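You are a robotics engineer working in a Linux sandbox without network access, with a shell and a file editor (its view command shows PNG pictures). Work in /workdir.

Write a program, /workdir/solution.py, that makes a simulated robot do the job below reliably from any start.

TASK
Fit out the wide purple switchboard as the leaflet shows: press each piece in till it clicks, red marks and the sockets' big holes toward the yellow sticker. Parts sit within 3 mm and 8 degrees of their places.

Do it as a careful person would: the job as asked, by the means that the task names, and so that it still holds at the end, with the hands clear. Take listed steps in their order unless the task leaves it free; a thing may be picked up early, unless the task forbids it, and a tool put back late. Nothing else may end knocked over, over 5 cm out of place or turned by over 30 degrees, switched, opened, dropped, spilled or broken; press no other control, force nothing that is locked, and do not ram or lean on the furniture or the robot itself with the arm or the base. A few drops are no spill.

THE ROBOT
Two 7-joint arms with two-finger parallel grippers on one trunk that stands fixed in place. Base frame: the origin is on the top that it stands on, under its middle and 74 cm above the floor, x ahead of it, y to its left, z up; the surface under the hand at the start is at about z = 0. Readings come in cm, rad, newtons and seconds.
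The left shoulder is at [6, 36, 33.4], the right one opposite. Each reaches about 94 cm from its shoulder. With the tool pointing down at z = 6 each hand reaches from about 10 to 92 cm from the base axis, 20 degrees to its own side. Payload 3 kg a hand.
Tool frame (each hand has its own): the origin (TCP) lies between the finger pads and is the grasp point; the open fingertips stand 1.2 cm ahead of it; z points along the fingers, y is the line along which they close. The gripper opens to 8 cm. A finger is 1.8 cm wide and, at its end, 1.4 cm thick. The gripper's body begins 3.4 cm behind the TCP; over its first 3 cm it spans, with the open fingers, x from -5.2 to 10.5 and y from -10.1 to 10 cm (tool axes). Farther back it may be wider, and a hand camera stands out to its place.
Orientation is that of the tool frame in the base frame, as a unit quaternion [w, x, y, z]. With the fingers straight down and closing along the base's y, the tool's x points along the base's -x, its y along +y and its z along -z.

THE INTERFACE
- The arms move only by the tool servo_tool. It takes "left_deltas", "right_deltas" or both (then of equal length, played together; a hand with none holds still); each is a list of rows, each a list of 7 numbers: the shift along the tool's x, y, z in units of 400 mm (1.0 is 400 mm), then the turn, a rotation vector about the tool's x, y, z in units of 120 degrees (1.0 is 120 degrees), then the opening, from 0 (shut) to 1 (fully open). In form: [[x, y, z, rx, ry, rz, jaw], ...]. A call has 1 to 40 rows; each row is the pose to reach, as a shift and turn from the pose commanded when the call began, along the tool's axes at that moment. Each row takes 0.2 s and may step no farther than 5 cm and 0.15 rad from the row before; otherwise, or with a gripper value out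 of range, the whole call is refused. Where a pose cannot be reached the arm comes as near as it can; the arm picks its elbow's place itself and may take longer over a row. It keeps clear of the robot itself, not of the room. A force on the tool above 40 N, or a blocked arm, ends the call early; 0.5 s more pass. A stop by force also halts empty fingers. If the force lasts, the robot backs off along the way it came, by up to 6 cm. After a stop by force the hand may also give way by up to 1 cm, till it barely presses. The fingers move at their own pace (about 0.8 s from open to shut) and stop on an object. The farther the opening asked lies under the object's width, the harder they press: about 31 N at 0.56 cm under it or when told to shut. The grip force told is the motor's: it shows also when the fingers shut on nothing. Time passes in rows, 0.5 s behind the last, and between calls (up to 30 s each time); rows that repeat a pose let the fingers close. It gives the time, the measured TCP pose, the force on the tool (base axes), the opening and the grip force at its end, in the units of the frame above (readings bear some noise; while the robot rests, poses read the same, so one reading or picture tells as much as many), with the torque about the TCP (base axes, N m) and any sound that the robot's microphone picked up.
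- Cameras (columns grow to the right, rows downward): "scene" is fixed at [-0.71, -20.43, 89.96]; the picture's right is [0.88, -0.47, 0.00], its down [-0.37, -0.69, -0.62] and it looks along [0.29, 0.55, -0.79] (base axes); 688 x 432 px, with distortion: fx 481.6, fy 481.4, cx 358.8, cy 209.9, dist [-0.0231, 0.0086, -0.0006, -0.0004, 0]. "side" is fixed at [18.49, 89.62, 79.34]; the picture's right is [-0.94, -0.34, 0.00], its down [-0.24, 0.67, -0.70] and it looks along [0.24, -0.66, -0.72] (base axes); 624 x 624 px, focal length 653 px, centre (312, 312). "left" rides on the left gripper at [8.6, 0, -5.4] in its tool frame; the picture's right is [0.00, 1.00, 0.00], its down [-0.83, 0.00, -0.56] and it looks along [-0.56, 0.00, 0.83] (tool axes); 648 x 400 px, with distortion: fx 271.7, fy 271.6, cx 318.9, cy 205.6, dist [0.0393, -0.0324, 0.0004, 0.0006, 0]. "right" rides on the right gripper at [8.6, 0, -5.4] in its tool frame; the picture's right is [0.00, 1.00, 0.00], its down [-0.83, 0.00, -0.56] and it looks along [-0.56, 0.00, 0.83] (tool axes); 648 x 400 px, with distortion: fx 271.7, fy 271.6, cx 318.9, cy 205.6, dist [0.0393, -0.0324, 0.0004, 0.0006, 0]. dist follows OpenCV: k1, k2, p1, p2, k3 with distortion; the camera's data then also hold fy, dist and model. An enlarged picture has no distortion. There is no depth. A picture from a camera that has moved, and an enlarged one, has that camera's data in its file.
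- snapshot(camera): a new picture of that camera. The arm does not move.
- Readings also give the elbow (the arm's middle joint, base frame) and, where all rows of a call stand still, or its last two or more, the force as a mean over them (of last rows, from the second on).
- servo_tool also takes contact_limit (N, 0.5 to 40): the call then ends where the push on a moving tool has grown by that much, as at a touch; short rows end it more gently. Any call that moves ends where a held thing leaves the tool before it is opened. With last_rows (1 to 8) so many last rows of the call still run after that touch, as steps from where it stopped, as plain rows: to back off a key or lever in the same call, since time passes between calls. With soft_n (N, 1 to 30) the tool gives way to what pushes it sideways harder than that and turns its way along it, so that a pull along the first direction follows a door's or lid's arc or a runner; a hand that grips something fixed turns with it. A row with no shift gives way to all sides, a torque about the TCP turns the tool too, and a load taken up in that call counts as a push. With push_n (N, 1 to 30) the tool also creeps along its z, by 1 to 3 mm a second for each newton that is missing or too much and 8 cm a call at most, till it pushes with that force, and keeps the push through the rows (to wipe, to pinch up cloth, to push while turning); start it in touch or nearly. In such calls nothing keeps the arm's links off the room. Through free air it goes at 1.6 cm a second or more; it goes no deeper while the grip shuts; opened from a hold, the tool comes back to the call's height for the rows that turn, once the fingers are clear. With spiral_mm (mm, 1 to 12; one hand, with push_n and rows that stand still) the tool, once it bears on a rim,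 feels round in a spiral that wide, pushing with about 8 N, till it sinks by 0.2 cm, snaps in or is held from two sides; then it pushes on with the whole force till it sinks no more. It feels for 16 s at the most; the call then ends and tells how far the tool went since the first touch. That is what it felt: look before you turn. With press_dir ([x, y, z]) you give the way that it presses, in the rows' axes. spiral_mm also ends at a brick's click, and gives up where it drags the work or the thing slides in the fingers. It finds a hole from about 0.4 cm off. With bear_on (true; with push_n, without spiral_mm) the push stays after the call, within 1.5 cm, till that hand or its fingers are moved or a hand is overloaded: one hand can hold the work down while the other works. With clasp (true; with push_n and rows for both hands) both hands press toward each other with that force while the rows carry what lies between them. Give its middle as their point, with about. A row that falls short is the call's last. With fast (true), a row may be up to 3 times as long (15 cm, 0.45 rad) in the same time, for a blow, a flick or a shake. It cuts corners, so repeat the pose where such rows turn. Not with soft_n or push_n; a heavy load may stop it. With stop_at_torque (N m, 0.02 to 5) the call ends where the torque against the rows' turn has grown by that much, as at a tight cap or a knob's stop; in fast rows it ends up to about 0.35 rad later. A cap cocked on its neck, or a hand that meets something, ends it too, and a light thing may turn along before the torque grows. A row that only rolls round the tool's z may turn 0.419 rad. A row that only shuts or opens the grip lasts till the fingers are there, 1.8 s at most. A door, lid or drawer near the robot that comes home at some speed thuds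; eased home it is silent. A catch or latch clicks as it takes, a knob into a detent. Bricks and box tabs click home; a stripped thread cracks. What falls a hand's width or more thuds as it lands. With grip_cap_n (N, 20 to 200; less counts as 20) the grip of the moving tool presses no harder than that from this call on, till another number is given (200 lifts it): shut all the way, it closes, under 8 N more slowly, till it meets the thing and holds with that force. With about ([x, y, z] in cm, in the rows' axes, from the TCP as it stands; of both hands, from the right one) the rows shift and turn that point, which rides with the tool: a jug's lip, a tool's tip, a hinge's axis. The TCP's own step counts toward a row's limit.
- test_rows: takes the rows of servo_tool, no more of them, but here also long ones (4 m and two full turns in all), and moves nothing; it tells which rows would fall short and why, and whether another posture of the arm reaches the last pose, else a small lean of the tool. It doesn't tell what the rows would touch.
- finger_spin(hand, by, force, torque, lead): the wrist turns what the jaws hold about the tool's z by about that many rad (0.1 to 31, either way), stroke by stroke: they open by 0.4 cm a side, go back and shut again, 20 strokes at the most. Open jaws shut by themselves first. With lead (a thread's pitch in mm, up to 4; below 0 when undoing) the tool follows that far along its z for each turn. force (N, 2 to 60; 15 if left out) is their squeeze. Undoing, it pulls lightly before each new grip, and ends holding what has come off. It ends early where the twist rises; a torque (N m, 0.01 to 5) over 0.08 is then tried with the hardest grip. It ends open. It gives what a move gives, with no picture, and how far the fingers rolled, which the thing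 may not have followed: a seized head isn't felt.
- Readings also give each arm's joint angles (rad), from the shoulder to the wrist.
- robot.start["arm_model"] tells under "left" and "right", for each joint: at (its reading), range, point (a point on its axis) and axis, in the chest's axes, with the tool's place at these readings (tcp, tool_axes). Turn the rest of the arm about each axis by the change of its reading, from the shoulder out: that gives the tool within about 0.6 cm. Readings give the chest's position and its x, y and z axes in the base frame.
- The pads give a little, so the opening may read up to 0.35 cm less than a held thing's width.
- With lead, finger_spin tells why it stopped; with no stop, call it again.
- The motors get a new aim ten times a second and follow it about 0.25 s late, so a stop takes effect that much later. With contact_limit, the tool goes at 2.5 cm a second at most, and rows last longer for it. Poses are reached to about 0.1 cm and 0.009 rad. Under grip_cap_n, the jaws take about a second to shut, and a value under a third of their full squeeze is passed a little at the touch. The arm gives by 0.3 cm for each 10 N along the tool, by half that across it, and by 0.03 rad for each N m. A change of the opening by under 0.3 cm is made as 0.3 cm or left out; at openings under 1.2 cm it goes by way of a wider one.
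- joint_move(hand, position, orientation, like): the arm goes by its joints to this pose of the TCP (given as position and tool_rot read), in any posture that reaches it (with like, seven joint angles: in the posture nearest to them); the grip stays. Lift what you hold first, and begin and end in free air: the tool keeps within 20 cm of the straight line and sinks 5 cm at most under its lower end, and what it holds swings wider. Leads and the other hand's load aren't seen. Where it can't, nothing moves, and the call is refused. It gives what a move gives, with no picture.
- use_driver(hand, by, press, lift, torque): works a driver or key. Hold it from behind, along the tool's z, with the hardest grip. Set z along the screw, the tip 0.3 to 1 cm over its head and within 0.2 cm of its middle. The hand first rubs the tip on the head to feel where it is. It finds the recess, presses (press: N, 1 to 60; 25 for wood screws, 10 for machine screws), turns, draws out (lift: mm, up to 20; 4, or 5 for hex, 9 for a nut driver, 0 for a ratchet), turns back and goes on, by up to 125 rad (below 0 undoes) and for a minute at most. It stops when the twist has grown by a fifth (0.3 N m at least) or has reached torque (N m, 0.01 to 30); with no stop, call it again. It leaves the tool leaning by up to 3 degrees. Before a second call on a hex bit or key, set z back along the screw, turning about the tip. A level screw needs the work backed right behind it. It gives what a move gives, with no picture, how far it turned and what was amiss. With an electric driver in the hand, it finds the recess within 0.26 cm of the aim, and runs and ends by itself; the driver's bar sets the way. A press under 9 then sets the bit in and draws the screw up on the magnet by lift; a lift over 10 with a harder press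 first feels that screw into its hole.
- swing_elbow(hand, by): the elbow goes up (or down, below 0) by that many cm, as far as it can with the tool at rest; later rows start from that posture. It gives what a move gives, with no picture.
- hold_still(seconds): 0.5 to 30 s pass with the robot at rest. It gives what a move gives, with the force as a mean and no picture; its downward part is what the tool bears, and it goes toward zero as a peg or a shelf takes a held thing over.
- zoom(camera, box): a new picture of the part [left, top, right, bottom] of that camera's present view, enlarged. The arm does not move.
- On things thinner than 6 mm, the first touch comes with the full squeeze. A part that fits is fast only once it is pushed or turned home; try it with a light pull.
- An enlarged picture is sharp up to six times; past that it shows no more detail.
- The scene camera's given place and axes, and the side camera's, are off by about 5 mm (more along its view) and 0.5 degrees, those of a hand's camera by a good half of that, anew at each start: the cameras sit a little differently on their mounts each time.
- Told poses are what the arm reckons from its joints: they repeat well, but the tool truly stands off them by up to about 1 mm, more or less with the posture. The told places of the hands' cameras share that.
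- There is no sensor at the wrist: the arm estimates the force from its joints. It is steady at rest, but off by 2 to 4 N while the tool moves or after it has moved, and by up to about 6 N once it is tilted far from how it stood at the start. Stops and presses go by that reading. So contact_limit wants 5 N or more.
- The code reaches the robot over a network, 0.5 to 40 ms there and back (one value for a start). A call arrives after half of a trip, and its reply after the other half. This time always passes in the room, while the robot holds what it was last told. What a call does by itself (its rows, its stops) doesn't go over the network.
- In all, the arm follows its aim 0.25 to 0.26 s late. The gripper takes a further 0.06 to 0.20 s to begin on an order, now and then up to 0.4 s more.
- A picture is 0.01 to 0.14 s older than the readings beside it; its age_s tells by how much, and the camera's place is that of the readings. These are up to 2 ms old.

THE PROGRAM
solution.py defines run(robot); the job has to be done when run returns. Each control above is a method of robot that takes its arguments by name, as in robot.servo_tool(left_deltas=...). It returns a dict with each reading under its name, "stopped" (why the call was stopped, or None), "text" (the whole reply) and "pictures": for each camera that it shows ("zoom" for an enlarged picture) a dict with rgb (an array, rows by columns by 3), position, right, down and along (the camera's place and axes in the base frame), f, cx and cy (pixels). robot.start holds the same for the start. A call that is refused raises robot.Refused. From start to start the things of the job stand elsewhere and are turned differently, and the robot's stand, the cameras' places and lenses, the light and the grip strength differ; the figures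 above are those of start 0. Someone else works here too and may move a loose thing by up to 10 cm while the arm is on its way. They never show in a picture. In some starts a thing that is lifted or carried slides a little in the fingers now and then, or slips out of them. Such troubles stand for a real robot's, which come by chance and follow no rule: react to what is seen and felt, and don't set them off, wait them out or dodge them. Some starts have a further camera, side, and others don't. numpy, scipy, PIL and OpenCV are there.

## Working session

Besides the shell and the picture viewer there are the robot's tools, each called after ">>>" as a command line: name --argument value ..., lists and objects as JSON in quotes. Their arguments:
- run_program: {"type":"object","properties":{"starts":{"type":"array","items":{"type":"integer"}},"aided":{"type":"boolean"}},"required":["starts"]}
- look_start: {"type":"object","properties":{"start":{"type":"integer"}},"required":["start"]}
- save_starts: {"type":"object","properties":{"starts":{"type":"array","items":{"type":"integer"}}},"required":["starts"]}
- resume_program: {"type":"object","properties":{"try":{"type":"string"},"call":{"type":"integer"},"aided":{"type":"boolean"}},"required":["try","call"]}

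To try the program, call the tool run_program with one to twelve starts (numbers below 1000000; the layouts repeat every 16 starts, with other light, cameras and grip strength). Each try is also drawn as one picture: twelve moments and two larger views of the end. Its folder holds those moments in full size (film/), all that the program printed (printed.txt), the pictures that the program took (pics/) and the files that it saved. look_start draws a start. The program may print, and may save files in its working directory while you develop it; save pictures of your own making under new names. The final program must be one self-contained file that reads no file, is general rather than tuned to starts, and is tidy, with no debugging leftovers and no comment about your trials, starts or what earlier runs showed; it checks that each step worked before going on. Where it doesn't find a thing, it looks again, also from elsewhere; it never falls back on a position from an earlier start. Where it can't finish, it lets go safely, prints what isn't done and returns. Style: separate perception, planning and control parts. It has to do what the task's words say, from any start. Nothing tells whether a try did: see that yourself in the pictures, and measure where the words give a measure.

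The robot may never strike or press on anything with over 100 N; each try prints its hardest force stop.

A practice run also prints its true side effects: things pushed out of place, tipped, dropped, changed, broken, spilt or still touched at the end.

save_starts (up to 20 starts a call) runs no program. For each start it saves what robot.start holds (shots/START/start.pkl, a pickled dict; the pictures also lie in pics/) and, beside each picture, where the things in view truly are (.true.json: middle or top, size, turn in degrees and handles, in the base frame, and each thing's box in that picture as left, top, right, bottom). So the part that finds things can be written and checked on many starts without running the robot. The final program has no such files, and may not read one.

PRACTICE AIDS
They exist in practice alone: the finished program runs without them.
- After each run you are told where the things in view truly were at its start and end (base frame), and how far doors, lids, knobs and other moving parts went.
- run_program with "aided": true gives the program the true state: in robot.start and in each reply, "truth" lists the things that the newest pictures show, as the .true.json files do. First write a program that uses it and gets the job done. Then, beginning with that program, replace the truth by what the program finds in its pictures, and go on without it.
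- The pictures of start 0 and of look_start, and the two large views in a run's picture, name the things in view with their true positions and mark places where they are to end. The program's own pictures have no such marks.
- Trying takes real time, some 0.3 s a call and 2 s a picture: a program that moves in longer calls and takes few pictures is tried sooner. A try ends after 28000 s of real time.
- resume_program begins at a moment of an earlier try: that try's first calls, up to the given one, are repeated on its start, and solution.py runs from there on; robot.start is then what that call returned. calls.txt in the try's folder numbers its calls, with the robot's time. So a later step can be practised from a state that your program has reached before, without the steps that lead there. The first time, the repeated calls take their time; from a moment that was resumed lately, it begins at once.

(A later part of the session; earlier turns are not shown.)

```bash
cd /workdir; cat src/a_geometry.py src/b_shapes.py src/c_world.py
```

```text
"""Fits out the wide purple switchboard in the order of its leaflet.

The file has five parts: geometry, the shapes of the things, perception, planning and control.
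Lengths are in cm, angles in rad, and poses are 4 x 4 matrices in the base frame unless named otherwise.
"""
import contextlib
import functools
import itertools
from dataclasses import dataclass, field, replace

import cv2
import numpy as np
from scipy.ndimage import gaussian_filter1d
from scipy.spatial.distance import cdist
from scipy.spatial.transform import Rotation

# ======================================================================================================
# Geometry
# ======================================================================================================

X, Y, Z = np.eye(3)
DEG = np.pi / 180


def rot(axis, angle):
    """Rotation matrices about coordinate axis 0, 1 or 2; angle may be an array."""
    angle = np.asarray(angle, float)
    i, j = (axis + 1) % 3, (axis + 2) % 3
    matrix = np.zeros(angle.shape + (3, 3))
    matrix[..., axis, axis] = 1
    matrix[..., i, i] = matrix[..., j, j] = np.cos(angle)
    matrix[..., j, i] = np.sin(angle)
    matrix[..., i, j] = -np.sin(angle)
    return matrix


def pose(point=(0, 0, 0), turn=np.eye(3)):
    matrix = np.eye(4)
    matrix[:3, :3], matrix[:3, 3] = turn, point
    return matrix


def level(point, yaw):
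    return pose(point, rot(2, yaw))


def raised(frame, height):
    return pose(Z * height) @ frame


def inverse(frame):
    return pose(-frame[:3, :3].T @ frame[:3, 3], frame[:3, :3].T)


def carry(frame, points):
    return np.asarray(points) @ frame[:3, :3].T + frame[:3, 3]


def unit(vectors):
    return vectors / np.maximum(np.linalg.norm(vectors, axis=-1, keepdims=True), 1e-12)


def rotvec(turn):
    return Rotation.from_matrix(turn).as_rotvec()


def turned(vector):
    return Rotation.from_rotvec(vector).as_matrix()


def yaw_of(frame):
    return np.arctan2(frame[1, 0] - frame[0, 1], frame[0, 0] + frame[1, 1])


def tilt_of(frame):
    return np.arccos(np.clip(frame[2, 2], -1, 1))


def apart(a, b):
    """Distance and angle between two poses."""
    return np.linalg.norm(a[:3, 3] - b[:3, 3]), np.linalg.norm(rotvec(a[:3, :3].T @ b[:3, :3]))


def between(a, b, share):
    """The pose that far along the straight way from a to b."""
    return pose(a[:3, 3] + share * (b[:3, 3] - a[:3, 3]), a[:3, :3] @ turned(share * rotvec(a[:3, :3].T @ b[:3, :3])))


def lowest(frame, boxes):
    """The least height of the boxes, given as centres and half sizes, that ride on the frame."""
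    return (carry(frame, boxes[:, 0])[:, 2] - boxes[:, 1] @ abs(frame[2, :3])).min()


def span(reach, step):
    """Evenly spaced values from -reach to reach, with zero among them."""
    count = int(round(reach / step))
    return np.arange(-count, count + 1) * step


def grid(*axes):
    return np.stack(np.meshgrid(*axes, indexing="ij"), -1).reshape(-1, len(axes)).astype(float)


def downward(yaw, pitch=0.0):
    """Tool orientation with the fingers down; a positive pitch lifts the hand's camera."""
    return rot(2, yaw) @ rot(1, pitch) @ np.diag([-1.0, 1.0, -1.0])


# ======================================================================================================
# The shapes of the things
# ======================================================================================================

# A tint weighs red, green and blue so that a surface scores higher than what usually lies around it.
PALE = np.array([-0.2, 1.0, -0.1])
DARK = np.array([-0.3, -0.4, -0.3])
RED = np.array([1.0, -1.0, 0.0])
BLUE = np.array([-1.0, 0.0, 1.0])
PURPLE = np.array([0.3, -1.0, 0.8])
YELLOW = np.array([0.5, 0.5, -1.0])


class Shape:
    """A rigid thing as boxes, which hide and block, and as samples along the edges that a picture shows."""

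    def __init__(self):
        self.boxes = np.zeros((0, 2, 3))
        self.edges = np.zeros((0, 19))

    def edge(self, point, along, faces, tint, radius=0.0, printed=False, weight=1.0):
        """One sample: faces are the normals of the two faces that meet there, radius is their rounding."""
        row = np.r_[point, along, faces[0], faces[1], tint, radius, printed, weight, len(self.boxes)]
        self.edges = np.vstack([self.edges, row])

    def line(self, start, end, faces, tint, step=0.25, **kind):
        start, end = np.asarray(start, float), np.asarray(end, float)
        count = max(2, int(np.linalg.norm(end - start) / step))
        for share in (np.arange(count) + 0.5) / count:
            self.edge(start + share * (end - start), unit(end - start), faces, tint, **kind)
        return self

    def solid(self, centre, size):
        self.boxes = np.concatenate([self.boxes, [[centre, np.divide(size, 2)]]])
        return self

    def add(self, other, shift):
        edges = other.edges.copy()
        edges[:, :3] += shift
        edges[:, -1] += len(self.boxes)
        self.edges = np.vstack([self.edges, edges])
        self.boxes = np.concatenate([self.boxes, other.boxes + [shift, (0, 0, 0)]])
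        return self

    def only(self, keep):
        """The same thing with some of its edges."""
        shape = Shape()
        shape.boxes, shape.edges = self.boxes, self.edges[keep]
        return shape

    def box(self, size, bottom, top, tint, radius=0.1, **kind):
        centre = Z * (bottom + top) / 2
        core = np.array([size[0], size[1], top - bottom]) / 2 - radius
        for axis, s, t in itertools.product(range(3), (-1, 1), (-1, 1)):
            along, one, other = np.roll(np.eye(3), -axis, axis=0)
            middle = centre + core * (s * one + t * other)
            if core[axis] > 0.25:
                reach = (core[axis] - 0.05) * along
                self.line(middle - reach, middle + reach, (s * one, t * other), tint, radius=radius, **kind)
        return self.solid(centre, (size[0], size[1], top - bottom))

    def cylinder(self, radius, bottom, top, tint, rounding):
        for angle in np.arange(0, 2 * np.pi, 0.18 / radius):
            out, along = rot(2, angle).T[:2]
            self.edge((radius - rounding) * out + (top - rounding) * Z, along, (out, Z), tint, rounding)
            if bottom == 0:
                self.edge(radius * out, along, (out, -Z), tint)
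        for s, t in itertools.product((-1, 1), (-1, 1)):
            self.line(Z * (bottom + 0.1), Z * (top - 0.25), (s * X, t * Y), tint, step=0.15, radius=radius)
        return self.solid(Z * (bottom + top) / 2, (1.7 * radius, 1.7 * radius, top - bottom))

    def rectangle(self, centre, size, tint, hole=False, **kind):
        """A mark of this tint on a top face, or a hole in a face of this tint."""
        half = np.array([size[0], size[1], 0]) / 2
        for out in (X, Y, -X, -Y):
            along = np.cross(Z, out)
            middle, reach = centre + half * out, 0.85 * half * along
            self.line(middle - reach, middle + reach, (-out if hole else out, Z), tint, printed=not hole, **kind)
        return self

    def bore(self, centre, radius):
        for angle in np.arange(8) * np.pi / 4:
            out, along = rot(2, angle).T[:2]
            self.edge(centre + radius * out, along, (out, Z), DARK, printed=True, weight=0.5)
        return self


PLATE = 0.35
NARROW, SQUARE = (2.7, 5.8), (5.6, 5.4)


def plated(size, top, body_tint=PALE):
    body = (2.2, 3.6) if size == NARROW else (3.8, 3.8)
    return Shape().box(body, 0, top - PLATE, body_tint).box(size, top - PLATE, top, PALE)


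def socket_shape():
    shape = plated(SQUARE, 1.6).bore(np.array([0, 1.14, 1.6]), 0.28)
    for side, (x, y, radius) in itertools.product((-1, 1), ((0.86, -0.33, 0.22), (0.9, -1.18, 0.2), (2.37, 0, 0.18))):
        shape.bore(np.array([side * x, y, 1.6]), radius)
    return shape


def regulator_shape():
    shape = plated(SQUARE, 2.75, DARK).rectangle(np.array([0, 2.09, 2.76]), (0.84, 0.84), RED, step=0.15)
    return shape.cylinder(0.3, 2.75, 3.95, YELLOW, 0.1)


def holder_shape():
    return plated(NARROW, 1.7).rectangle(Z * 1.7, (1.27, 2.67), PALE, hole=True)


def switch_shape():
    shape = plated(NARROW, 1.7).bore(np.array([0, 2.4, 1.7]), 0.195).bore(np.array([0, -2.4, 1.7]), 0.195)
    notched = (shape.edges[:, 2] < 0.2) & (abs(shape.edges[:, 4]) > 0.5) & (abs(abs(shape.edges[:, 1]) - 0.85) < 0.5)
    shape.edges = shape.edges[~notched]
    shape.rectangle(np.array([0, 1.04, 2.1]), (1.22, 0.46), RED, step=0.15)
    return shape.solid(Z * 1.9, (1.55, 2.7, 0.4))


def neon_shape():
    return plated(NARROW, 1.7).box((1.9, 3.8), 1.7, 2.2, RED, 0.2)


def knob_shape():
    shape = Shape().cylinder(1.3, 0, 1.8, DARK, 0.15)
    return shape.rectangle(np.array([0, 0.66, 1.81]), (0.4, 1.16), RED, step=0.1)


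def fuse_shape():
    return Shape().box((1.2, 2.6), 0, 1.3, YELLOW, 0.05, weight=0.5).box((1.8, 3.6), 1.3, 2.7, BLUE, 0.2)


@dataclass(eq=False)
class Kind:
    """A kind of part. Its frame has the origin under its middle and y toward its mark."""
    name: str
    shape: Shape
    size: tuple        # of the face that the fingers hold
    top: float         # height of that face
    sink: float        # how far the part goes into its place
    marked: bool       # whether it has a right way round
    straddle: float    # opening of the fingers that press it home
    crown: float       # height of what they press on
    grip: float        # height of the point that is held
    spots: dict        # points on its top, by their colour, that tell its kind and which way it lies

    def body(self):
        """Its shape without the marks, which are less exact than the outline."""
        return self.shape.only((self.shape.edges[:, 16] == 0) | (self is KNOB))

    def contour(self):
        """Every other sample of its outline, for searching."""
        return self.shape.only(np.flatnonzero(self.shape.edges[:, 16] == 0)[::2])

    def silhouette(self):
        """The body as it shows against any background."""
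        shape = self.body.only(np.arange(len(self.body.edges)))
        shape.edges[:, 12:15] *= shape.edges[:, 16:17]
        return shape

    @property
    def foot(self):
        """Size and height of where the fingers hold it from behind."""
        centre, half = self.shape.boxes[0]
        return (self.size if self is KNOB else tuple(2 * half[:2])), min(2 * centre[2] - 1.1, 1.0)

    def turns(self):
        """The turns under which its outline stays the same but its marks do not."""
        count = (12 if self is KNOB else 4 if self.size == SQUARE else 2) if self.marked else 1
        return [level((0, 0, 0), 2 * np.pi * i / count) for i in range(count)]

    def bounds(self, frame, margin=0.0):
        x, y = np.divide(self.size, 2) + margin
        return carry(frame, grid((-x, x), (-y, y), (0, self.crown)))


SOCKET = Kind("socket", socket_shape(), SQUARE, 1.6, 1.25, True, 1.6, 1.6, 1.35, {
    "dark": grid([0], [1.14], [1.6]).tolist() + grid((-0.88, 0.88), (-0.33, -1.18), [1.6]).tolist(),
    "pale": grid((-1.7, 1.7), (-1.9, 1.9), [1.6]).tolist() + grid([0], (-1.14, 0, 2.09), [1.6]).tolist()})
REGULATOR = Kind("regulator", regulator_shape(), SQUARE, 2.75, 2.4, True, 2.0, 2.75, 2.15, {
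    "red": [(0, 2.09, 2.76)], "pale": grid((-2.2, 2.2), (-2.1, 2.1), [2.75])})
PLATE_ENDS = grid((-0.75, 0.75), (-2.45, 2.45), [1.7]).tolist()
HOLDER = Kind("fuse holder", holder_shape(), NARROW, 1.7, 1.35, False, 2.6, 1.7, 1.52, {
    "dark": grid([0], (-0.5, 0, 0.5), [1.7]), "pale": PLATE_ENDS})
SWITCH = Kind("switch", switch_shape(), NARROW, 1.7, 1.35, True, 3.4, 1.7, 1.52, {
    "red": grid((-0.3, 0.3), [1.04], [2.1]), "pale": PLATE_ENDS + grid([0], (-0.9, 0), [2.1]).tolist()})
BLANK = Kind("blank", plated(NARROW, 1.7), NARROW, 1.7, 1.35, False, 1.6, 1.7, 1.52, {
    "pale": PLATE_ENDS + grid([0], span(2.4, 0.1), [1.7]).tolist() + grid(span(1, 0.1), [0], [1.7]).tolist()})
NEON = Kind("neon indicator", neon_shape(), NARROW, 1.7, 1.35, False, 0, 2.2, 1.52, {
    "red": grid(span(0.9, 0.1), [0], [2.15]), "pale": grid((-0.75, 0.75), (-2.6, 2.6), [1.7])})
KNOB = Kind("knob", knob_shape(), (2.6, 2.6), 1.8, 1.18, True, 0, 1.8, 1.25, {
    "red": grid([0], (0.45, 0.9), [1.81]), "grey": grid((-0.7, 0.7), (-0.4, 0.5), [1.8]).tolist() + [(0, -0.7, 1.8)]})
FUSE = Kind("fuse", fuse_shape(), (1.8, 3.6), 2.7, 1.3, False, 0, 2.7, 2.0, {
    "blue": grid((-0.4, 0.4), (-1.2, 0, 1.2), [2.7])})
KINDS = (SOCKET, REGULATOR, HOLDER, SWITCH, BLANK, NEON, KNOB, FUSE)

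# The board's frame has its origin in the middle of its top and y toward the sticker.
BOARD_SIZE = (28.0, 16.0, 5.0)
STICKER = np.array([0, 7.07, 0.0])


@dataclass(eq=False)
class Place:
    """Where a part belongs: the middle of its underside, in the board's frame."""
    kind: Kind
    point: tuple
    on: Kind = None    # the part that takes it, if not the board itself

    def targets(self):
        return [level(self.point, yaw) for yaw in ((0,) if self.kind.marked else (0, np.pi))]


LEAFLET_STEPS = [
    [Place(SOCKET, (-5.1, 3, -1.25)), Place(SOCKET, (1.8, 3, -1.25))],
    [Place(REGULATOR, (9.1, 3, -2.4)), Place(HOLDER, (-10.8, 3, -1.35))],
    [Place(SWITCH, (3.6 * i, -4, -1.35)) for i in range(-2, 3)],
    [Place(BLANK, (10.8, -4, -1.35)), Place(NEON, (-10.8, -4, -1.35))],
    [Place(KNOB, (9.1, 3, 0.37), REGULATOR), Place(FUSE, (-10.8, 3, -0.95), HOLDER)],
]
PLACES = [place for step in LEAFLET_STEPS for place in step]


def board_shape():
    shape = Shape().rectangle(STICKER, (6.02, 1.12), YELLOW, step=0.4)
    for place in PLACES:
        if place.on is None:
            size = (2.27, 3.67) if place.kind.size == NARROW else (3.87, 3.87)
            shape.rectangle(np.array([place.point[0], place.point[1], 0]), size, -PURPLE, step=0.3)
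    for out in (X, Y, -X, -Y):
        half, along = np.divide(BOARD_SIZE, 2), np.cross(Z, out)
        shape.line(half * out - (half - 1) * along, half * out + (half - 1) * along, (out, Z), PURPLE, step=0.6)
    return shape.solid(-Z * BOARD_SIZE[2] / 2, BOARD_SIZE)


BOARD = board_shape()


@functools.cache
def assembly(places):
    """The board with these places filled."""
    shape = Shape().add(BOARD, (0, 0, 0))
    for place in places:
        part = place.kind.shape
        shape.add(part.only(abs(part.edges[:, 2] - place.kind.top) < 0.11), place.point)
    return shape


# The leaflet leans back; its frame has the origin in the middle of its foot line and y up the sheet.
LEAFLET_SIZE, LEAFLET_SLOPE = (42.0, 32.8), 54 * DEG
LEAFLET = Shape().rectangle(Y * LEAFLET_SIZE[1] / 2, LEAFLET_SIZE, PALE, step=0.8)
LEAFLET.solid((0, LEAFLET_SIZE[1] / 2, -10), (*LEAFLET_SIZE, 20))

# The hand, in the tool's frame.
TIP, FULL_OPENING, CAMERA_SLANT = 1.3, 8.0, 34.23 * DEG
CAMERA = pose((8.62, 0, -5.42), rot(1, -CAMERA_SLANT) @ rot(2, np.pi / 2))


def pad_shape(opening):
    """Those edges of the fingers' black pads that the hand's camera sees."""
    shape, half, back, front = Shape(), 0.837, -0.508, 1.055
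    for side in (-1, 1):
        seam, heel, near, far = side * (opening / 2 + np.array([0.973, 0.827, 0.25, 0.65]))
        shape.line((half, seam, -0.4), (half, seam, 0.7), (side * Y, X), DARK, step=0.06, printed=True)
        shape.line((-0.7, heel, back), (0.7, heel, back), (side * Y, -Z), DARK, step=0.1, printed=True)
        shape.line((half, near, front), (half, far, front), (Z, X), DARK, step=0.04, printed=True)
        shape.line((-half, near, back), (-half, far, back), (-X, -Z), DARK, step=0.04, printed=True)
    return shape


def finger_boxes(opening):
    """Each finger as three boxes that grow thicker toward the hand."""
    rows = [(0.35, 1.8, 0.2, 1.5, 1.9), (-1.05, 2.0, 0.8, 1.95, 0.9), (-2.45, 2.1, 0.9, 2.5, 1.9)]
    return np.array([[(0, side * (opening + inner + outer) / 2, z), (width / 2, (outer - inner) / 2, length / 2)]
                     for side in (-1, 1) for z, width, inner, outer, length in rows])


HAND_BOXES = (Shape().solid((0, 0, -5), (4.2, 20.4, 3.2)).solid((0, 0, -8.6), (6.4, 20.8, 4.4))
              .solid((8.8, 0, -6.9), (3.6, 3.4, 4.4)).solid((5, 0, -9.5), (8, 3.6, 3))
              .solid((-3.9, 0, -5.9), (2.7, 3.4, 4.2)).boxes)

# The arm stretched upward from its shoulder: the three spans between its joints, and balls that cover its links
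# (link, x, y, z, radius). Link 0 is the foot. Round the foot and the wrist the robot keeps more room than they take.
UPPER_ARM, FOREARM, WRIST = np.array([[8.25, 0, 31.6], [-8.25, 0, 38.4], [-8.8, 0, 20.7]])
ARM_BALLS = np.array([
    (0, 0, 0, -30, 7.8), (0, 0, 0, -23.4, 8.9), (0, -8, 0, -29, 8.5),
    (1, 0, -8, 0, 5.8), (1, 0, -3, 0, 5.8), (1, 0, -2, -7, 5.8), (1, 0, 0, -12, 5.8), (1, 0, 0, -17, 5.8),
    (2, 0, 3, 0, 5.8), (2, 0, 8, 0, 5.8), (2, 0, 2, 7, 5.8), (2, 0, 0, 12, 5.8), (2, 0, 0, 17, 5.8),
    (3, 0, 0, 21.6, 5.8), (3, 2, 1, 26, 5.5), (3, 8.2, 6, 31.6, 6.3), (3, 8.2, 2, 31.6, 6.3),
    (4, 8.2, -2, 31.6, 6.3), (4, 8.2, -6, 31.6, 6.3), (4, 0, 0, 41.1, 5.8), (4, 2, -1, 37, 5.5),
    (5, 0, 0, 47, 5.8), (5, 0, 4.5, 52, 5), (5, 0, 8, 57, 3.7), (5, 0, 9, 62, 3.7), (5, 0, 5, 70, 5.6), (5, 0, 8, 70, 5.2),
    (6, 0, 0, 70, 8), (6, -8.8, 0, 66, 5.2), (6, -8.8, 0, 71, 5), (7, -8.8, 0, 77, 4.8)])
FOOT = Shape().solid((-3, 0, -21), (20, 14, 25)).boxes

# What stands fixed round the work: the top, the camera's mast, and the sides of the cell.
FIXTURES = (Shape().solid((0, 0, -10), (400, 400, 20)).solid((0, 0, 2), (9, 9, 4)).solid((0, 0, 6), (5, 5, 6))
            .solid((-2.5, 0, 9.7), (19, 5.5, 2)).solid((-4.5, 0, 25), (11, 5, 30)).solid((-12, 0, 70), (16, 5, 60))
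            .solid((-15, -10, 92), (36, 28, 10)).solid((0, -110, 50), (400, 100, 200))
            .solid((0, 145, 50), (400, 100, 200)).solid((-80, 0, 50), (100, 400, 200)).boxes)


@dataclass(eq=False)
class Part:
    kind: Kind
    frame: np.ndarray
    score: float = 1.0      # how well its outline and colours were seen
    outline: float = 1.0    # how well its outline alone was

    @property
    def stray(self):
        """Whether it lies any other way than upright on the top."""
        return tilt_of(self.frame) > 3 * DEG or abs(self.frame[2, 3]) > 0.3

    @property
    def middle(self):
        return carry(self.frame, Z * self.kind.crown / 2)

    def covers(self, point, margin):
        return (abs(carry(inverse(self.frame), point)[:2]) < np.divide(self.kind.size, 2) + margin).all()


def stands_in(kind, seat, frame):
    """Whether a part at the frame is in the place with this seat, upright and the right way round."""
    error = inverse(seat) @ frame
    return (np.linalg.norm(error[:2, 3]) < 0.45 and error[2, 3] < kind.sink - 0.1
            and abs(yaw_of(error)) < 7 * DEG and tilt_of(error) < 16 * DEG)


@dataclass
class World:
    """What the program knows of the room."""
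    board: np.ndarray = None
    leaflets: list = field(default_factory=list)
    loose: list = field(default_factory=list)
    fitted: list = field(default_factory=list)
    last_seen: list = field(default_factory=list)
    clutter: np.ndarray = field(default_factory=lambda: np.zeros((0, 3)))

    def open_places(self):
        return [place for place in PLACES if place not in self.fitted]

    def missing_kinds(self):
        """The kinds of which fewer parts are known than are still wanted."""
        wanted, known = [place.kind for place in self.open_places()], [part.kind for part in self.loose]
        return [kind for kind in KINDS if wanted.count(kind) > known.count(kind)]

    def lose(self, part, point):
        """Forgets where the part is, but for a point near which to look for it."""
        self.loose = [other for other in self.loose if other is not part]
        self.last_seen.append(point)

    def large_things(self):
        things = [(leaflet, LEAFLET.boxes) for leaflet in self.leaflets]
        return things + ([(self.board, assembly(tuple(self.fitted)).boxes)] if self.board is not None else [])

    def small_things(self, without=()):
        return [(part.frame, part.kind.shape.boxes) for part in self.loose if part not in without]
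```

```bash
cd /workdir; cat src/d_edges.py; sed -n 1,200p src/e_find.py
```

```text
# ======================================================================================================
# Perception: fitting a shape's edges to pictures
# ======================================================================================================

class View:
    """A picture and the camera that took it; mount corrects the told camera pose in its own frame."""

    def __init__(self, picture, mount=np.eye(4)):
        self.rgb = picture["rgb"].astype(np.float32)
        self.size = np.array(self.rgb.shape[1::-1])
        left, _, right = np.linalg.svd(np.array([picture["right"], picture["down"], picture["along"]]).T)
        self.told = pose(picture["position"], left @ right)
        self.focal = np.array([picture["f"], picture.get("fy", picture["f"])], float)
        self.middle = np.array([picture["cx"], picture["cy"]]) - 0.5
        self.lens = picture.get("dist")
        self.remount(mount)

    def remount(self, mount):
        self.frame = self.told @ mount
        self.eye = self.frame[:3, 3]

    def depth(self, points):
        return (points - self.eye) @ self.frame[:3, 2]

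    def project(self, points):
        local = (points - self.eye) @ self.frame[:3, :3]
        flat = local[..., :2] / np.maximum(local[..., 2:], 1e-3)
        if self.lens is not None:
            k1, k2, p1, p2, k3 = self.lens
            x, y = flat[..., 0], flat[..., 1]
            r = np.minimum(x * x + y * y, 2.5)
            bend = np.stack([2 * p1 * x * y + p2 * (r + 2 * x * x), p1 * (r + 2 * y * y) + 2 * p2 * x * y], -1)
            flat = flat * (1 + r * (k1 + r * (k2 + r * k3)))[..., None] + bend
        return flat * self.focal + self.middle

    def shows(self, points, border=3):
        pixels = self.project(points)
        return ((pixels >= border) & (pixels <= self.size - 1 - border)).all(-1) & (self.depth(points) > 1)

    def at(self, pixels, image=None):
        """Interpolated values at pixels of shape (rows, columns, 2)."""
        image = self.rgb if image is None else image
        return cv2.remap(image, pixels.astype(np.float32), None, cv2.INTER_LINEAR, borderMode=cv2.BORDER_REPLICATE)

    def colour(self, points):
        return self.at(self.project(np.atleast_2d(points))[None])[0]

    def slopes(self, blur):
        """Colour gradients along columns and rows, scaled to the relative step of a sharp edge."""
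        smooth = cv2.GaussianBlur(self.rgb, (0, 0), blur)
        scale = 2.5 * np.hypot(blur, 0.8) / (smooth.mean(2, keepdims=True) + 20)
        return [cv2.Sobel(smooth, cv2.CV_32F, *order, scale=1 / 8) * scale for order in ((1, 0), (0, 1))]


def hidden(points, eye, frame, boxes, grow):
    """Which of the points lie behind which of the boxes that ride on frame, as seen from eye."""
    back = inverse(frame)
    start, rays = carry(back, eye), carry(back, points) - carry(back, eye)
    rays = np.where(abs(rays) < 1e-9, 1e-9, rays)[:, None]
    ends = [(boxes[:, 0] + side * (boxes[:, 1] + grow) - start) / rays for side in (-1, 1)]
    enter, leave = np.minimum(*ends).max(-1), np.maximum(*ends).min(-1)
    return (enter < leave) & (enter < 1) & (leave > 0)


class Outline:
    """The samples of a shape's edges that one view can see, in the shape's frame."""

    def __init__(self, shape, frame, view, screens=()):
        eye = carry(inverse(frame), view.eye)
        point, along, one, other, tint = (shape.edges[:, 3 * i:3 * i + 3] for i in range(5))
        radius, printed, weight, owner = shape.edges[:, 15:].T
        out = unit(np.cross(along, point - eye))
        out *= np.where((out * np.where(printed[:, None], one, one + other)).sum(1) < 0, -1, 1)[:, None]
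        point = point + radius[:, None] * out
        rim = ((out * one).sum(1) >= 0) & ((out * other).sum(1) >= 0)
        keep = np.where(printed, ((eye - point) * other).sum(1) > 0, rim)
        if len(shape.boxes):
            behind = hidden(point, eye, np.eye(4), shape.boxes, -0.06)
            keep &= ~(behind & (owner[:, None] != np.arange(len(shape.boxes)))).any(1)
        for screen_frame, boxes in screens:
            keep &= ~hidden(carry(frame, point), view.eye, screen_frame, boxes, 0.08).any(1)
        self.view, self.all = view, weight[keep].sum()
        keep &= view.shows(carry(frame, point))
        self.points, self.tint, self.weight = point[keep], tint[keep], weight[keep]
        world = carry(frame, self.points)
        self.pixels = view.project(world)
        self.tangent = unit(view.project(carry(frame, self.points + 0.01 * along[keep])) - self.pixels)
        outward = view.project(carry(frame, self.points + 0.01 * out[keep])) - self.pixels
        self.normal = self.tangent[:, ::-1] * (1, -1)
        self.normal *= np.sign((self.normal * outward).sum(1))[:, None]
        self.scale = view.focal[0] / view.depth(world)

    def strength(self, step):
        """0 to 1 for colour steps (samples on the last axis but one) taken outward across the edge."""
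        size = np.linalg.norm(step, axis=-1)
        return size / (size + 0.15) * np.where((step * self.tint).sum(-1) <= 0, 1, 0.35)

    def measure(self, reach):
        """Offsets in pixels to the likeliest edge within reach (cm) of each sample, and their strengths."""
        width = np.maximum(reach * self.scale, 1.5)
        steps = span(np.ceil(width.max()) + 3, 0.5)
        lines = self.pixels + steps[:, None, None] * self.normal
        profile = np.mean([self.view.at(lines + side * self.tangent) for side in range(-2, 3)], axis=0)
        slope = gaussian_filter1d(profile, 1.6, axis=0, order=1) * 2
        size = np.linalg.norm(slope, axis=-1)
        strength = self.strength(slope * 3 / (profile.mean(-1, keepdims=True) + 20))
        peaks = (size >= np.roll(size, 1, 0)) & (size > np.roll(size, -1, 0)) & (abs(steps[:, None]) <= width)
        best = (peaks * strength ** 2 * np.exp(-0.5 * (steps[:, None] / width) ** 2)).argmax(0)
        index = np.arange(len(best))
        before, here, after = size[best - 1, index], size[best, index], size[(best + 1) % len(steps), index]
        offset = steps[best] + 0.25 * (before - after) / np.minimum(before - 2 * here + after, -1e-6)
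        found = peaks[best, index]
        return offset * found, strength[best, index] * found


@dataclass
class Fit:
    frame: np.ndarray
    support: float      # share of the visible edges that the pictures confirm
    seen: float         # number of samples that they confirm
    spread: np.ndarray  # covariance of shift and turn


def displaced(frame, change, axes):
    """The frame shifted by change[:3] and turned about its origin by change[3:], both along axes."""
    return pose(frame[:3, 3] + axes @ change[:3], turned(axes @ change[3:]) @ frame[:3, :3])


def refine(shape, frame, views, doubt, reaches, screens=(), axes=np.eye(3), prior=None, slack=0.025):
    """Draws the shape onto the edges near it. doubt is how far shift and turn may leave the prior,
    and slack how far an edge may lie off and still count."""
    prior = frame if prior is None else prior
    stiffness = np.diag(1 / np.square(doubt))
    fit = Fit(frame, 0.0, 0.0, np.linalg.inv(stiffness))
    for reach in reaches:
        outlines = [outline for outline in (Outline(shape, frame, view, screens) for view in views)
                    if len(outline.points)]
        if not outlines:
            return fit
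        rows, offsets, strengths, weights, scales = [], [], [], [], []
        for outline in outlines:
            nudged = [outline.view.project(carry(displaced(frame, 1e-4 * e, axes), outline.points)) for e in np.eye(6)]
            rows.append(((np.array(nudged) - outline.pixels) * outline.normal).sum(-1).T / 1e-4)
            offset, strength = outline.measure(reach)
            offsets.append(offset), strengths.append(strength)
            weights.append(outline.weight), scales.append(outline.scale)
        rows, offset, strength, weight, scale = map(np.concatenate, (rows, offsets, strengths, weights, scales))
        noise = np.hypot(0.9, slack * scale) / 3
        drift = np.r_[axes.T @ (frame[:3, 3] - prior[:3, 3]), axes.T @ rotvec(frame[:3, :3] @ prior[:3, :3].T)]
        change = np.zeros(6)
        for share in (1, 0.5, 0.3, 0.2, 0.2):
            miss = offset - rows @ change
            trust = weight * strength ** 2 / (1 + (miss / np.maximum(share * reach * scale, noise)) ** 2) ** 2
            normal = rows.T * (0.25 * trust / noise ** 2)
            spread = np.linalg.inv(normal @ rows + stiffness)
            change = spread @ (normal @ offset - stiffness @ drift)
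        frame = displaced(frame, change, axes)
        agrees = weight * np.clip(2 * strength - 0.3, 0, 1) * (abs(offset - rows @ change) < 3 * noise)
        fit = Fit(frame, agrees.sum() / weight.sum(), agrees.sum(), spread)
    return fit


def sweep(shape, frames, shifts, views, step, screens=(), keep=4):
    """The best few of the poses made by moving each of the frames by each of the shifts, step apart."""
    slopes = [view.slopes(np.clip(0.5 * step * view.focal[0] / max(view.depth(frames[0][:3, 3]), 5), 1, 8))
              for view in views]
    ranked = []
    for frame in frames:
        total, count = np.zeros(len(shifts)), 1e-6
        for view, (by_column, by_row) in zip(views, slopes):
            outline = Outline(shape, frame, view, screens)
            if len(outline.points):
                pixels = view.project(carry(frame, outline.points) + shifts[:, None])
                du, dv = view.at(pixels, by_column), view.at(pixels, by_row)
                across = du * outline.normal[:, :1] + dv * outline.normal[:, 1:]
                aligned = (across ** 2).sum(-1) / ((du ** 2 + dv ** 2).sum(-1) + 1e-9)
                inside = ((pixels >= 0) & (pixels < view.size)).all(-1)
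                total += (outline.strength(across) * aligned ** 2 * inside) @ outline.weight
                count += outline.weight.sum()
        ranked += [(total[i] / max(count, 15), shifts[i], frame) for i in np.argsort(-total)[:12]]
    best = []
    for _, shift, frame in sorted(ranked, key=lambda entry: -entry[0]):
        frame = pose(shift) @ frame
        if all(distance > 2.1 * step or angle > 12 * DEG for distance, angle in (apart(frame, other) for other in best)):
            best.append(frame)
        if len(best) == keep:
            break
    return best



# ======================================================================================================
# Perception: finding the things
# ======================================================================================================

def camera_mount(view, opening):
    """The mount that puts the fingers' pads where the view shows them, or None."""
    tool, pads, axes = view.told @ inverse(CAMERA), pad_shape(opening), view.told[:3, :3]
    frames = [pose(depth * axes[:, 2]) @ tool for depth in span(1.8, 0.2)]
    fits = [refine(pads, frame, [view], [1] * 3 + [0.004] * 3, (0.25, 0.15, 0.08, 0.04, 0.04), prior=tool)
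            for frame in sweep(pads, frames, grid(span(1.2, 0.1), span(1.2, 0.1), [0]) @ axes.T, [view], 0.1)]
    fit = max(fits, key=lambda fit: fit.seen)
    return inverse(view.told) @ tool @ inverse(fit.frame) @ view.frame if fit.support > 0.75 else None


def ramp(value, zero, one):
    return np.clip((value - zero) / (one - zero), 0, 1)


def hue(rgb, tint):
    """How much of the tint the colours have, whatever their brightness."""
    return rgb @ (tint - tint.mean()).astype(np.float32) / (rgb.mean(-1) + 10)


def visible(points, view, screens):
    seen = view.shows(points)
    for frame, boxes in screens:
        seen &= ~hidden(points, view.eye, frame, boxes, 0.1).any(1)
    return seen


def colours(points, views, screens):
    return np.concatenate([view.colour(points)[visible(points, view, screens)] for view in views])


def likeness(kind, frame, views, screens=()):
    """0 to 1: how well the worst of the kind's spots has its colour; of the red ones, which may glare, the best."""
    found = {name: colours(carry(frame, spots), views, screens) for name, spots in kind.spots.items()}
    if not all(map(len, found.values())):
        return 0.0
    white = np.percentile(found["pale"], 80, axis=0) + 1 if "pale" in found else np.full(3, 150.0)
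    worst = ramp(abs(hue(white, BLUE)), 0.7, 0.45) * ramp(abs(hue(white, PURPLE)), 0.3, 0.2)
    for name, rgb in found.items():
        rgb = 150 * rgb / white
        red, blue, light = hue(rgb, RED), hue(rgb, BLUE), rgb.mean(1) / 150
        grey = ramp(abs(red), 0.45, 0.25)
        marked = ramp(red, 0.1, 0.45)
        scores = {"red": 0.8 * marked.max() + 0.2 * marked.mean(), "blue": ramp(blue, 0.2, 0.6), "dark": grey * ramp(light, 0.95, 0.6),
                  "grey": grey, "pale": np.minimum(ramp(light, 0.35, 0.75), ramp(abs(red), 0.3, 0.1))}
        worst = min(worst, scores[name].min())
    return float(worst)


def stands_out(kind, frame, views, screens):
    """0 to 1: whether the face differs from what lies round it, on every side that shows but one."""
    if kind is KNOB:
        return 1.0
    steps, half = [], np.r_[kind.size, 0] / 2
    for out in (X, Y, -X, -Y):
        rim = Z * kind.top + half * out + span(0.6, 0.3)[:, None] * half * np.cross(Z, out)
        inside, outside = (colours(carry(frame, rim + offset * out), views, screens) for offset in (-0.22, 1.0))
        if len(inside) and len(outside):
            inside, outside = np.median(inside, axis=0), np.median(outside, axis=0)
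            steps.append((inside - outside) @ (BLUE if kind is FUSE else PALE) / (inside.mean() + 10))
    scores = ramp(np.sort(steps), 0.03, 0.15)
    return float(scores[1] * (0.6 + 0.4 * scores[0])) if len(steps) > 2 else 0.0


SURE, LIKELY = 0.6, 0.3                     # scores of a part that is found, and of one worth a closer look
LYING = (1, 1, 0.001, 0.001, 0.001, 0.3)    # the doubt in the pose of a thing that stands on a known level


def lookalikes(kind):
    """The kinds with the same outline, this one first."""
    return [kind] + [other for other in KINDS if other is not kind and (other.size, other.top) == (kind.size, kind.top)]


def recognise(kind, frame, views, screens=(), doubt=LYING):
    """The part whose outline is near the frame. Its colours tell whether it is of another kind or turned round."""
    reaches = (0.4, 0.25, 0.15, 0.1)
    frame = refine(kind.shape, frame, views, doubt, reaches, screens).frame
    options = [(other, frame @ turn) for other in lookalikes(kind) for turn in other.turns()]
    looks = [likeness(*option, views, screens) for option in options]
    kind, frame = options[np.argmax(looks) if max(looks) > looks[0] + 0.1 else 0]
    fit = refine(kind.shape, frame, views, doubt, reaches[1:], screens)
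    looks = likeness(kind, fit.frame, views, screens) * stands_out(kind, fit.frame, views, screens)
    outline = fit.support * ramp(fit.seen, 8, 20)
    return Part(kind, fit.frame, outline * looks, outline)


def part_near(kind, frame, views, reach, swing, screens=(), doubt=LYING):
    """The part that lies within reach and swing of where one of this kind is expected."""
    step = max(reach / 10, 0.15)
    frames = [frame @ level((0, 0, 0), yaw) for yaw in span(swing, 10 * DEG)]
    starts = sweep(kind.shape, frames, grid(span(reach, step), span(reach, step), [0]), views, step, screens, keep=3)
    return max((recognise(kind, start, views, screens, doubt) for start in starts), key=lambda part: part.score + part.outline)


def part_in_hand(kind, hold, view, opening):
    """The fit of the held part, which may have slid along the pads or turned between them."""
    tool = view.told @ inverse(CAMERA)
    axes, screens, expected = tool[:3, :3], [(tool, finger_boxes(opening))], tool @ hold
    doubt = (0.3, 0.015, 0.3, 0.012, 0.05, 0.3 if kind is KNOB else 0.012)
    starts = sweep(kind.silhouette, [expected], grid(span(0.9, 0.1), [0], span(0.7, 0.1)) @ axes.T, [view], 0.1, screens)
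    fits = [refine(kind.silhouette, start, [view], doubt, (0.15, 0.1, 0.06, 0.04, 0.04), screens, axes, expected)
            for start in [expected] + starts]
    return max(fits, key=lambda fit: fit.seen * (1 - 0.15 * apart(fit.frame, expected)[0]))


def part_in_place(kind, seat, view, screens):
    """The fit of a part that stands in its place, however deep; if that is poor, of one that leans in it."""
    doubt = (0.04, 0.04, 1, 0.02, 0.02, 0.2 if kind is KNOB else 0.03)
    best = max((refine(kind.body, raised(seat, height), [view], doubt, (0.12, 0.08, 0.04, 0.04), screens)
                for height in np.arange(0, kind.sink, 0.12)), key=lambda fit: fit.support)
    if best.support > 0.65:
        return best
    starts = [raised(seat, kind.sink - depth) @ pose(turn=rot(axis, lean * DEG))
              for depth, axis, lean in itertools.product((0.3, 0.55, 0.8), (0, 1), (-10, 10))]
    leaning = max((refine(kind.body, start, [view], (0.1, 0.1, 0.5, 0.1, 0.1, 0.05), (0.25, 0.15, 0.08, 0.04), screens)
                   for start in starts), key=lambda fit: fit.support)
    return leaning if leaning.support > best.support + 0.15 else best


def on_the_top(board):
    return level((*board[:2, 3], BOARD_SIZE[2]), yaw_of(board))


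def board_near(frame, fitted, views, reach, swing, screens=()):
    """The fit of the board within reach and swing of the frame."""
    shape, step = assembly(tuple(fitted)), max(reach / 12, 0.2)
    frames = [frame @ level((0, 0, 0), yaw) for yaw in span(swing, 2 * DEG)]
    starts = sweep(shape, frames, grid(span(reach, step), span(reach, step), [0]), views, step, screens, keep=2)
    doubt, reaches = (2, 2, 0.3, 0.008, 0.008, 0.1), [r for r in (0.6, 0.4, 0.2, 0.1, 0.06, 0.04) if r <= 2 * step]
    return max((refine(shape, start, views, doubt, reaches, screens) for start in starts), key=lambda fit: fit.seen)


def board_tracked(frame, fitted, view, screens):
    """The fit of the board, which may have slid a little since the same camera saw it whole."""
    doubt = (0.3, 0.3, 0.04, 0.002, 0.002, 0.02)
    return refine(assembly(tuple(fitted)), frame, [view], doubt, (0.3, 0.2, 0.1, 0.06, 0.04), screens)


class Overhead:
    """The views from one point, laid flat onto a level plane."""
    CORNER, EXTENT = np.array([-8.0, -45.0]), np.array([80, 125])

    def __init__(self, views, height, cell):
        self.eye, self.cell = views[0].eye, cell
        xs, ys = (low + np.arange(0, extent, cell) for low, extent in zip(self.CORNER, self.EXTENT))
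        self.points = grid(xs, ys, [height]).reshape(len(xs), len(ys), 3)
        self.rgb = np.zeros(self.points.shape, np.float32)
        for view in views:
            smooth = cv2.GaussianBlur(view.rgb, (0, 0), 0.4 * cell * view.focal[0] / (self.eye[2] - height))
            inside = view.shows(self.points, 0)
            self.rgb[inside] = view.at(view.project(self.points), smooth)[inside]

    def under(self, point, top, level_height):
        """Where a thing stands on that level if its top, this high over it, shows at the point."""
        return self.eye + (point - self.eye) * (level_height + top - self.eye[2]) / (point[..., 2:] - self.eye[2]) - Z * top

    def peaks(self, score, least, spacing):
        reach = 2 * int(spacing / self.cell) + 1
        found = np.argwhere((score >= cv2.dilate(score, np.ones((reach, reach)))) & (score > least))
        return sorted(map(tuple, found), key=lambda index: -score[index])

    def blobs(self, tint, radius, least):
        """Points that have more of the tint than their surroundings."""
        near, far = (cv2.GaussianBlur(hue(self.rgb, tint), (0, 0), r / self.cell) for r in (radius, 5 * radius))
        return [self.points[index] for index in self.peaks(near - far, least, 2)]

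    def rectangles(self, signal, size, least):
        """Middles and yaws of the rectangles of this size in which the signal is higher than round them."""
        side = int(np.hypot(*signal.shape))
        middle = np.array(signal.shape[::-1]) / 2
        smooth = cv2.GaussianBlur(signal, (0, 0), 1)
        best, yaws = np.zeros_like(signal), np.zeros_like(signal)
        for yaw in range(0, 90, 5):
            warp = cv2.getRotationMatrix2D(middle, -yaw, 1)
            warp[:, 2] += side / 2 - middle
            image = cv2.warpAffine(smooth, warp, (side, side))
            slopes = [cv2.Sobel(image, cv2.CV_32F, *order, scale=1 / 8) for order in ((0, 1), (1, 0))]
            steep = cv2.magnitude(*slopes)
            rises = [slope * slope * slope / (steep * steep * (steep + 0.04) + 1e-9) for slope in slopes]
            for quarter in (0, 1):
                rows, columns = np.roll(size, quarter) / self.cell
                lines = cv2.blur(rises[0], (int(0.4 * columns) * 2 + 1, 1)), cv2.blur(rises[1], (1, int(0.4 * rows) * 2 + 1))
                sides = [sign * np.roll(lines[axis], sign * round(length / 2), axis)
                         for axis, length in enumerate((rows, columns)) for sign in (1, -1)]
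                score = sum(sides) / 6 + functools.reduce(np.minimum, sides) / 3
                score = cv2.warpAffine(score, warp, signal.shape[::-1], flags=cv2.WARP_INVERSE_MAP | cv2.INTER_LINEAR)
                yaws[score > best] = (yaw + 90 * quarter) * DEG
                best = np.maximum(best, score)
        return [(self.points[index], yaws[index]) for index in self.peaks(best, least, min(size) / 2)]


def find_board(views, fitted, screens):
    plan = Overhead(views, BOARD_SIZE[2], 0.5)
    fits = [board_near(level(point, yaw + half_turn), fitted, views, 1.5, 4 * DEG, screens)
            for point, yaw in plan.rectangles(hue(plan.rgb, PURPLE), BOARD_SIZE[:2], 0.2)[:2] for half_turn in (0, np.pi)]
```

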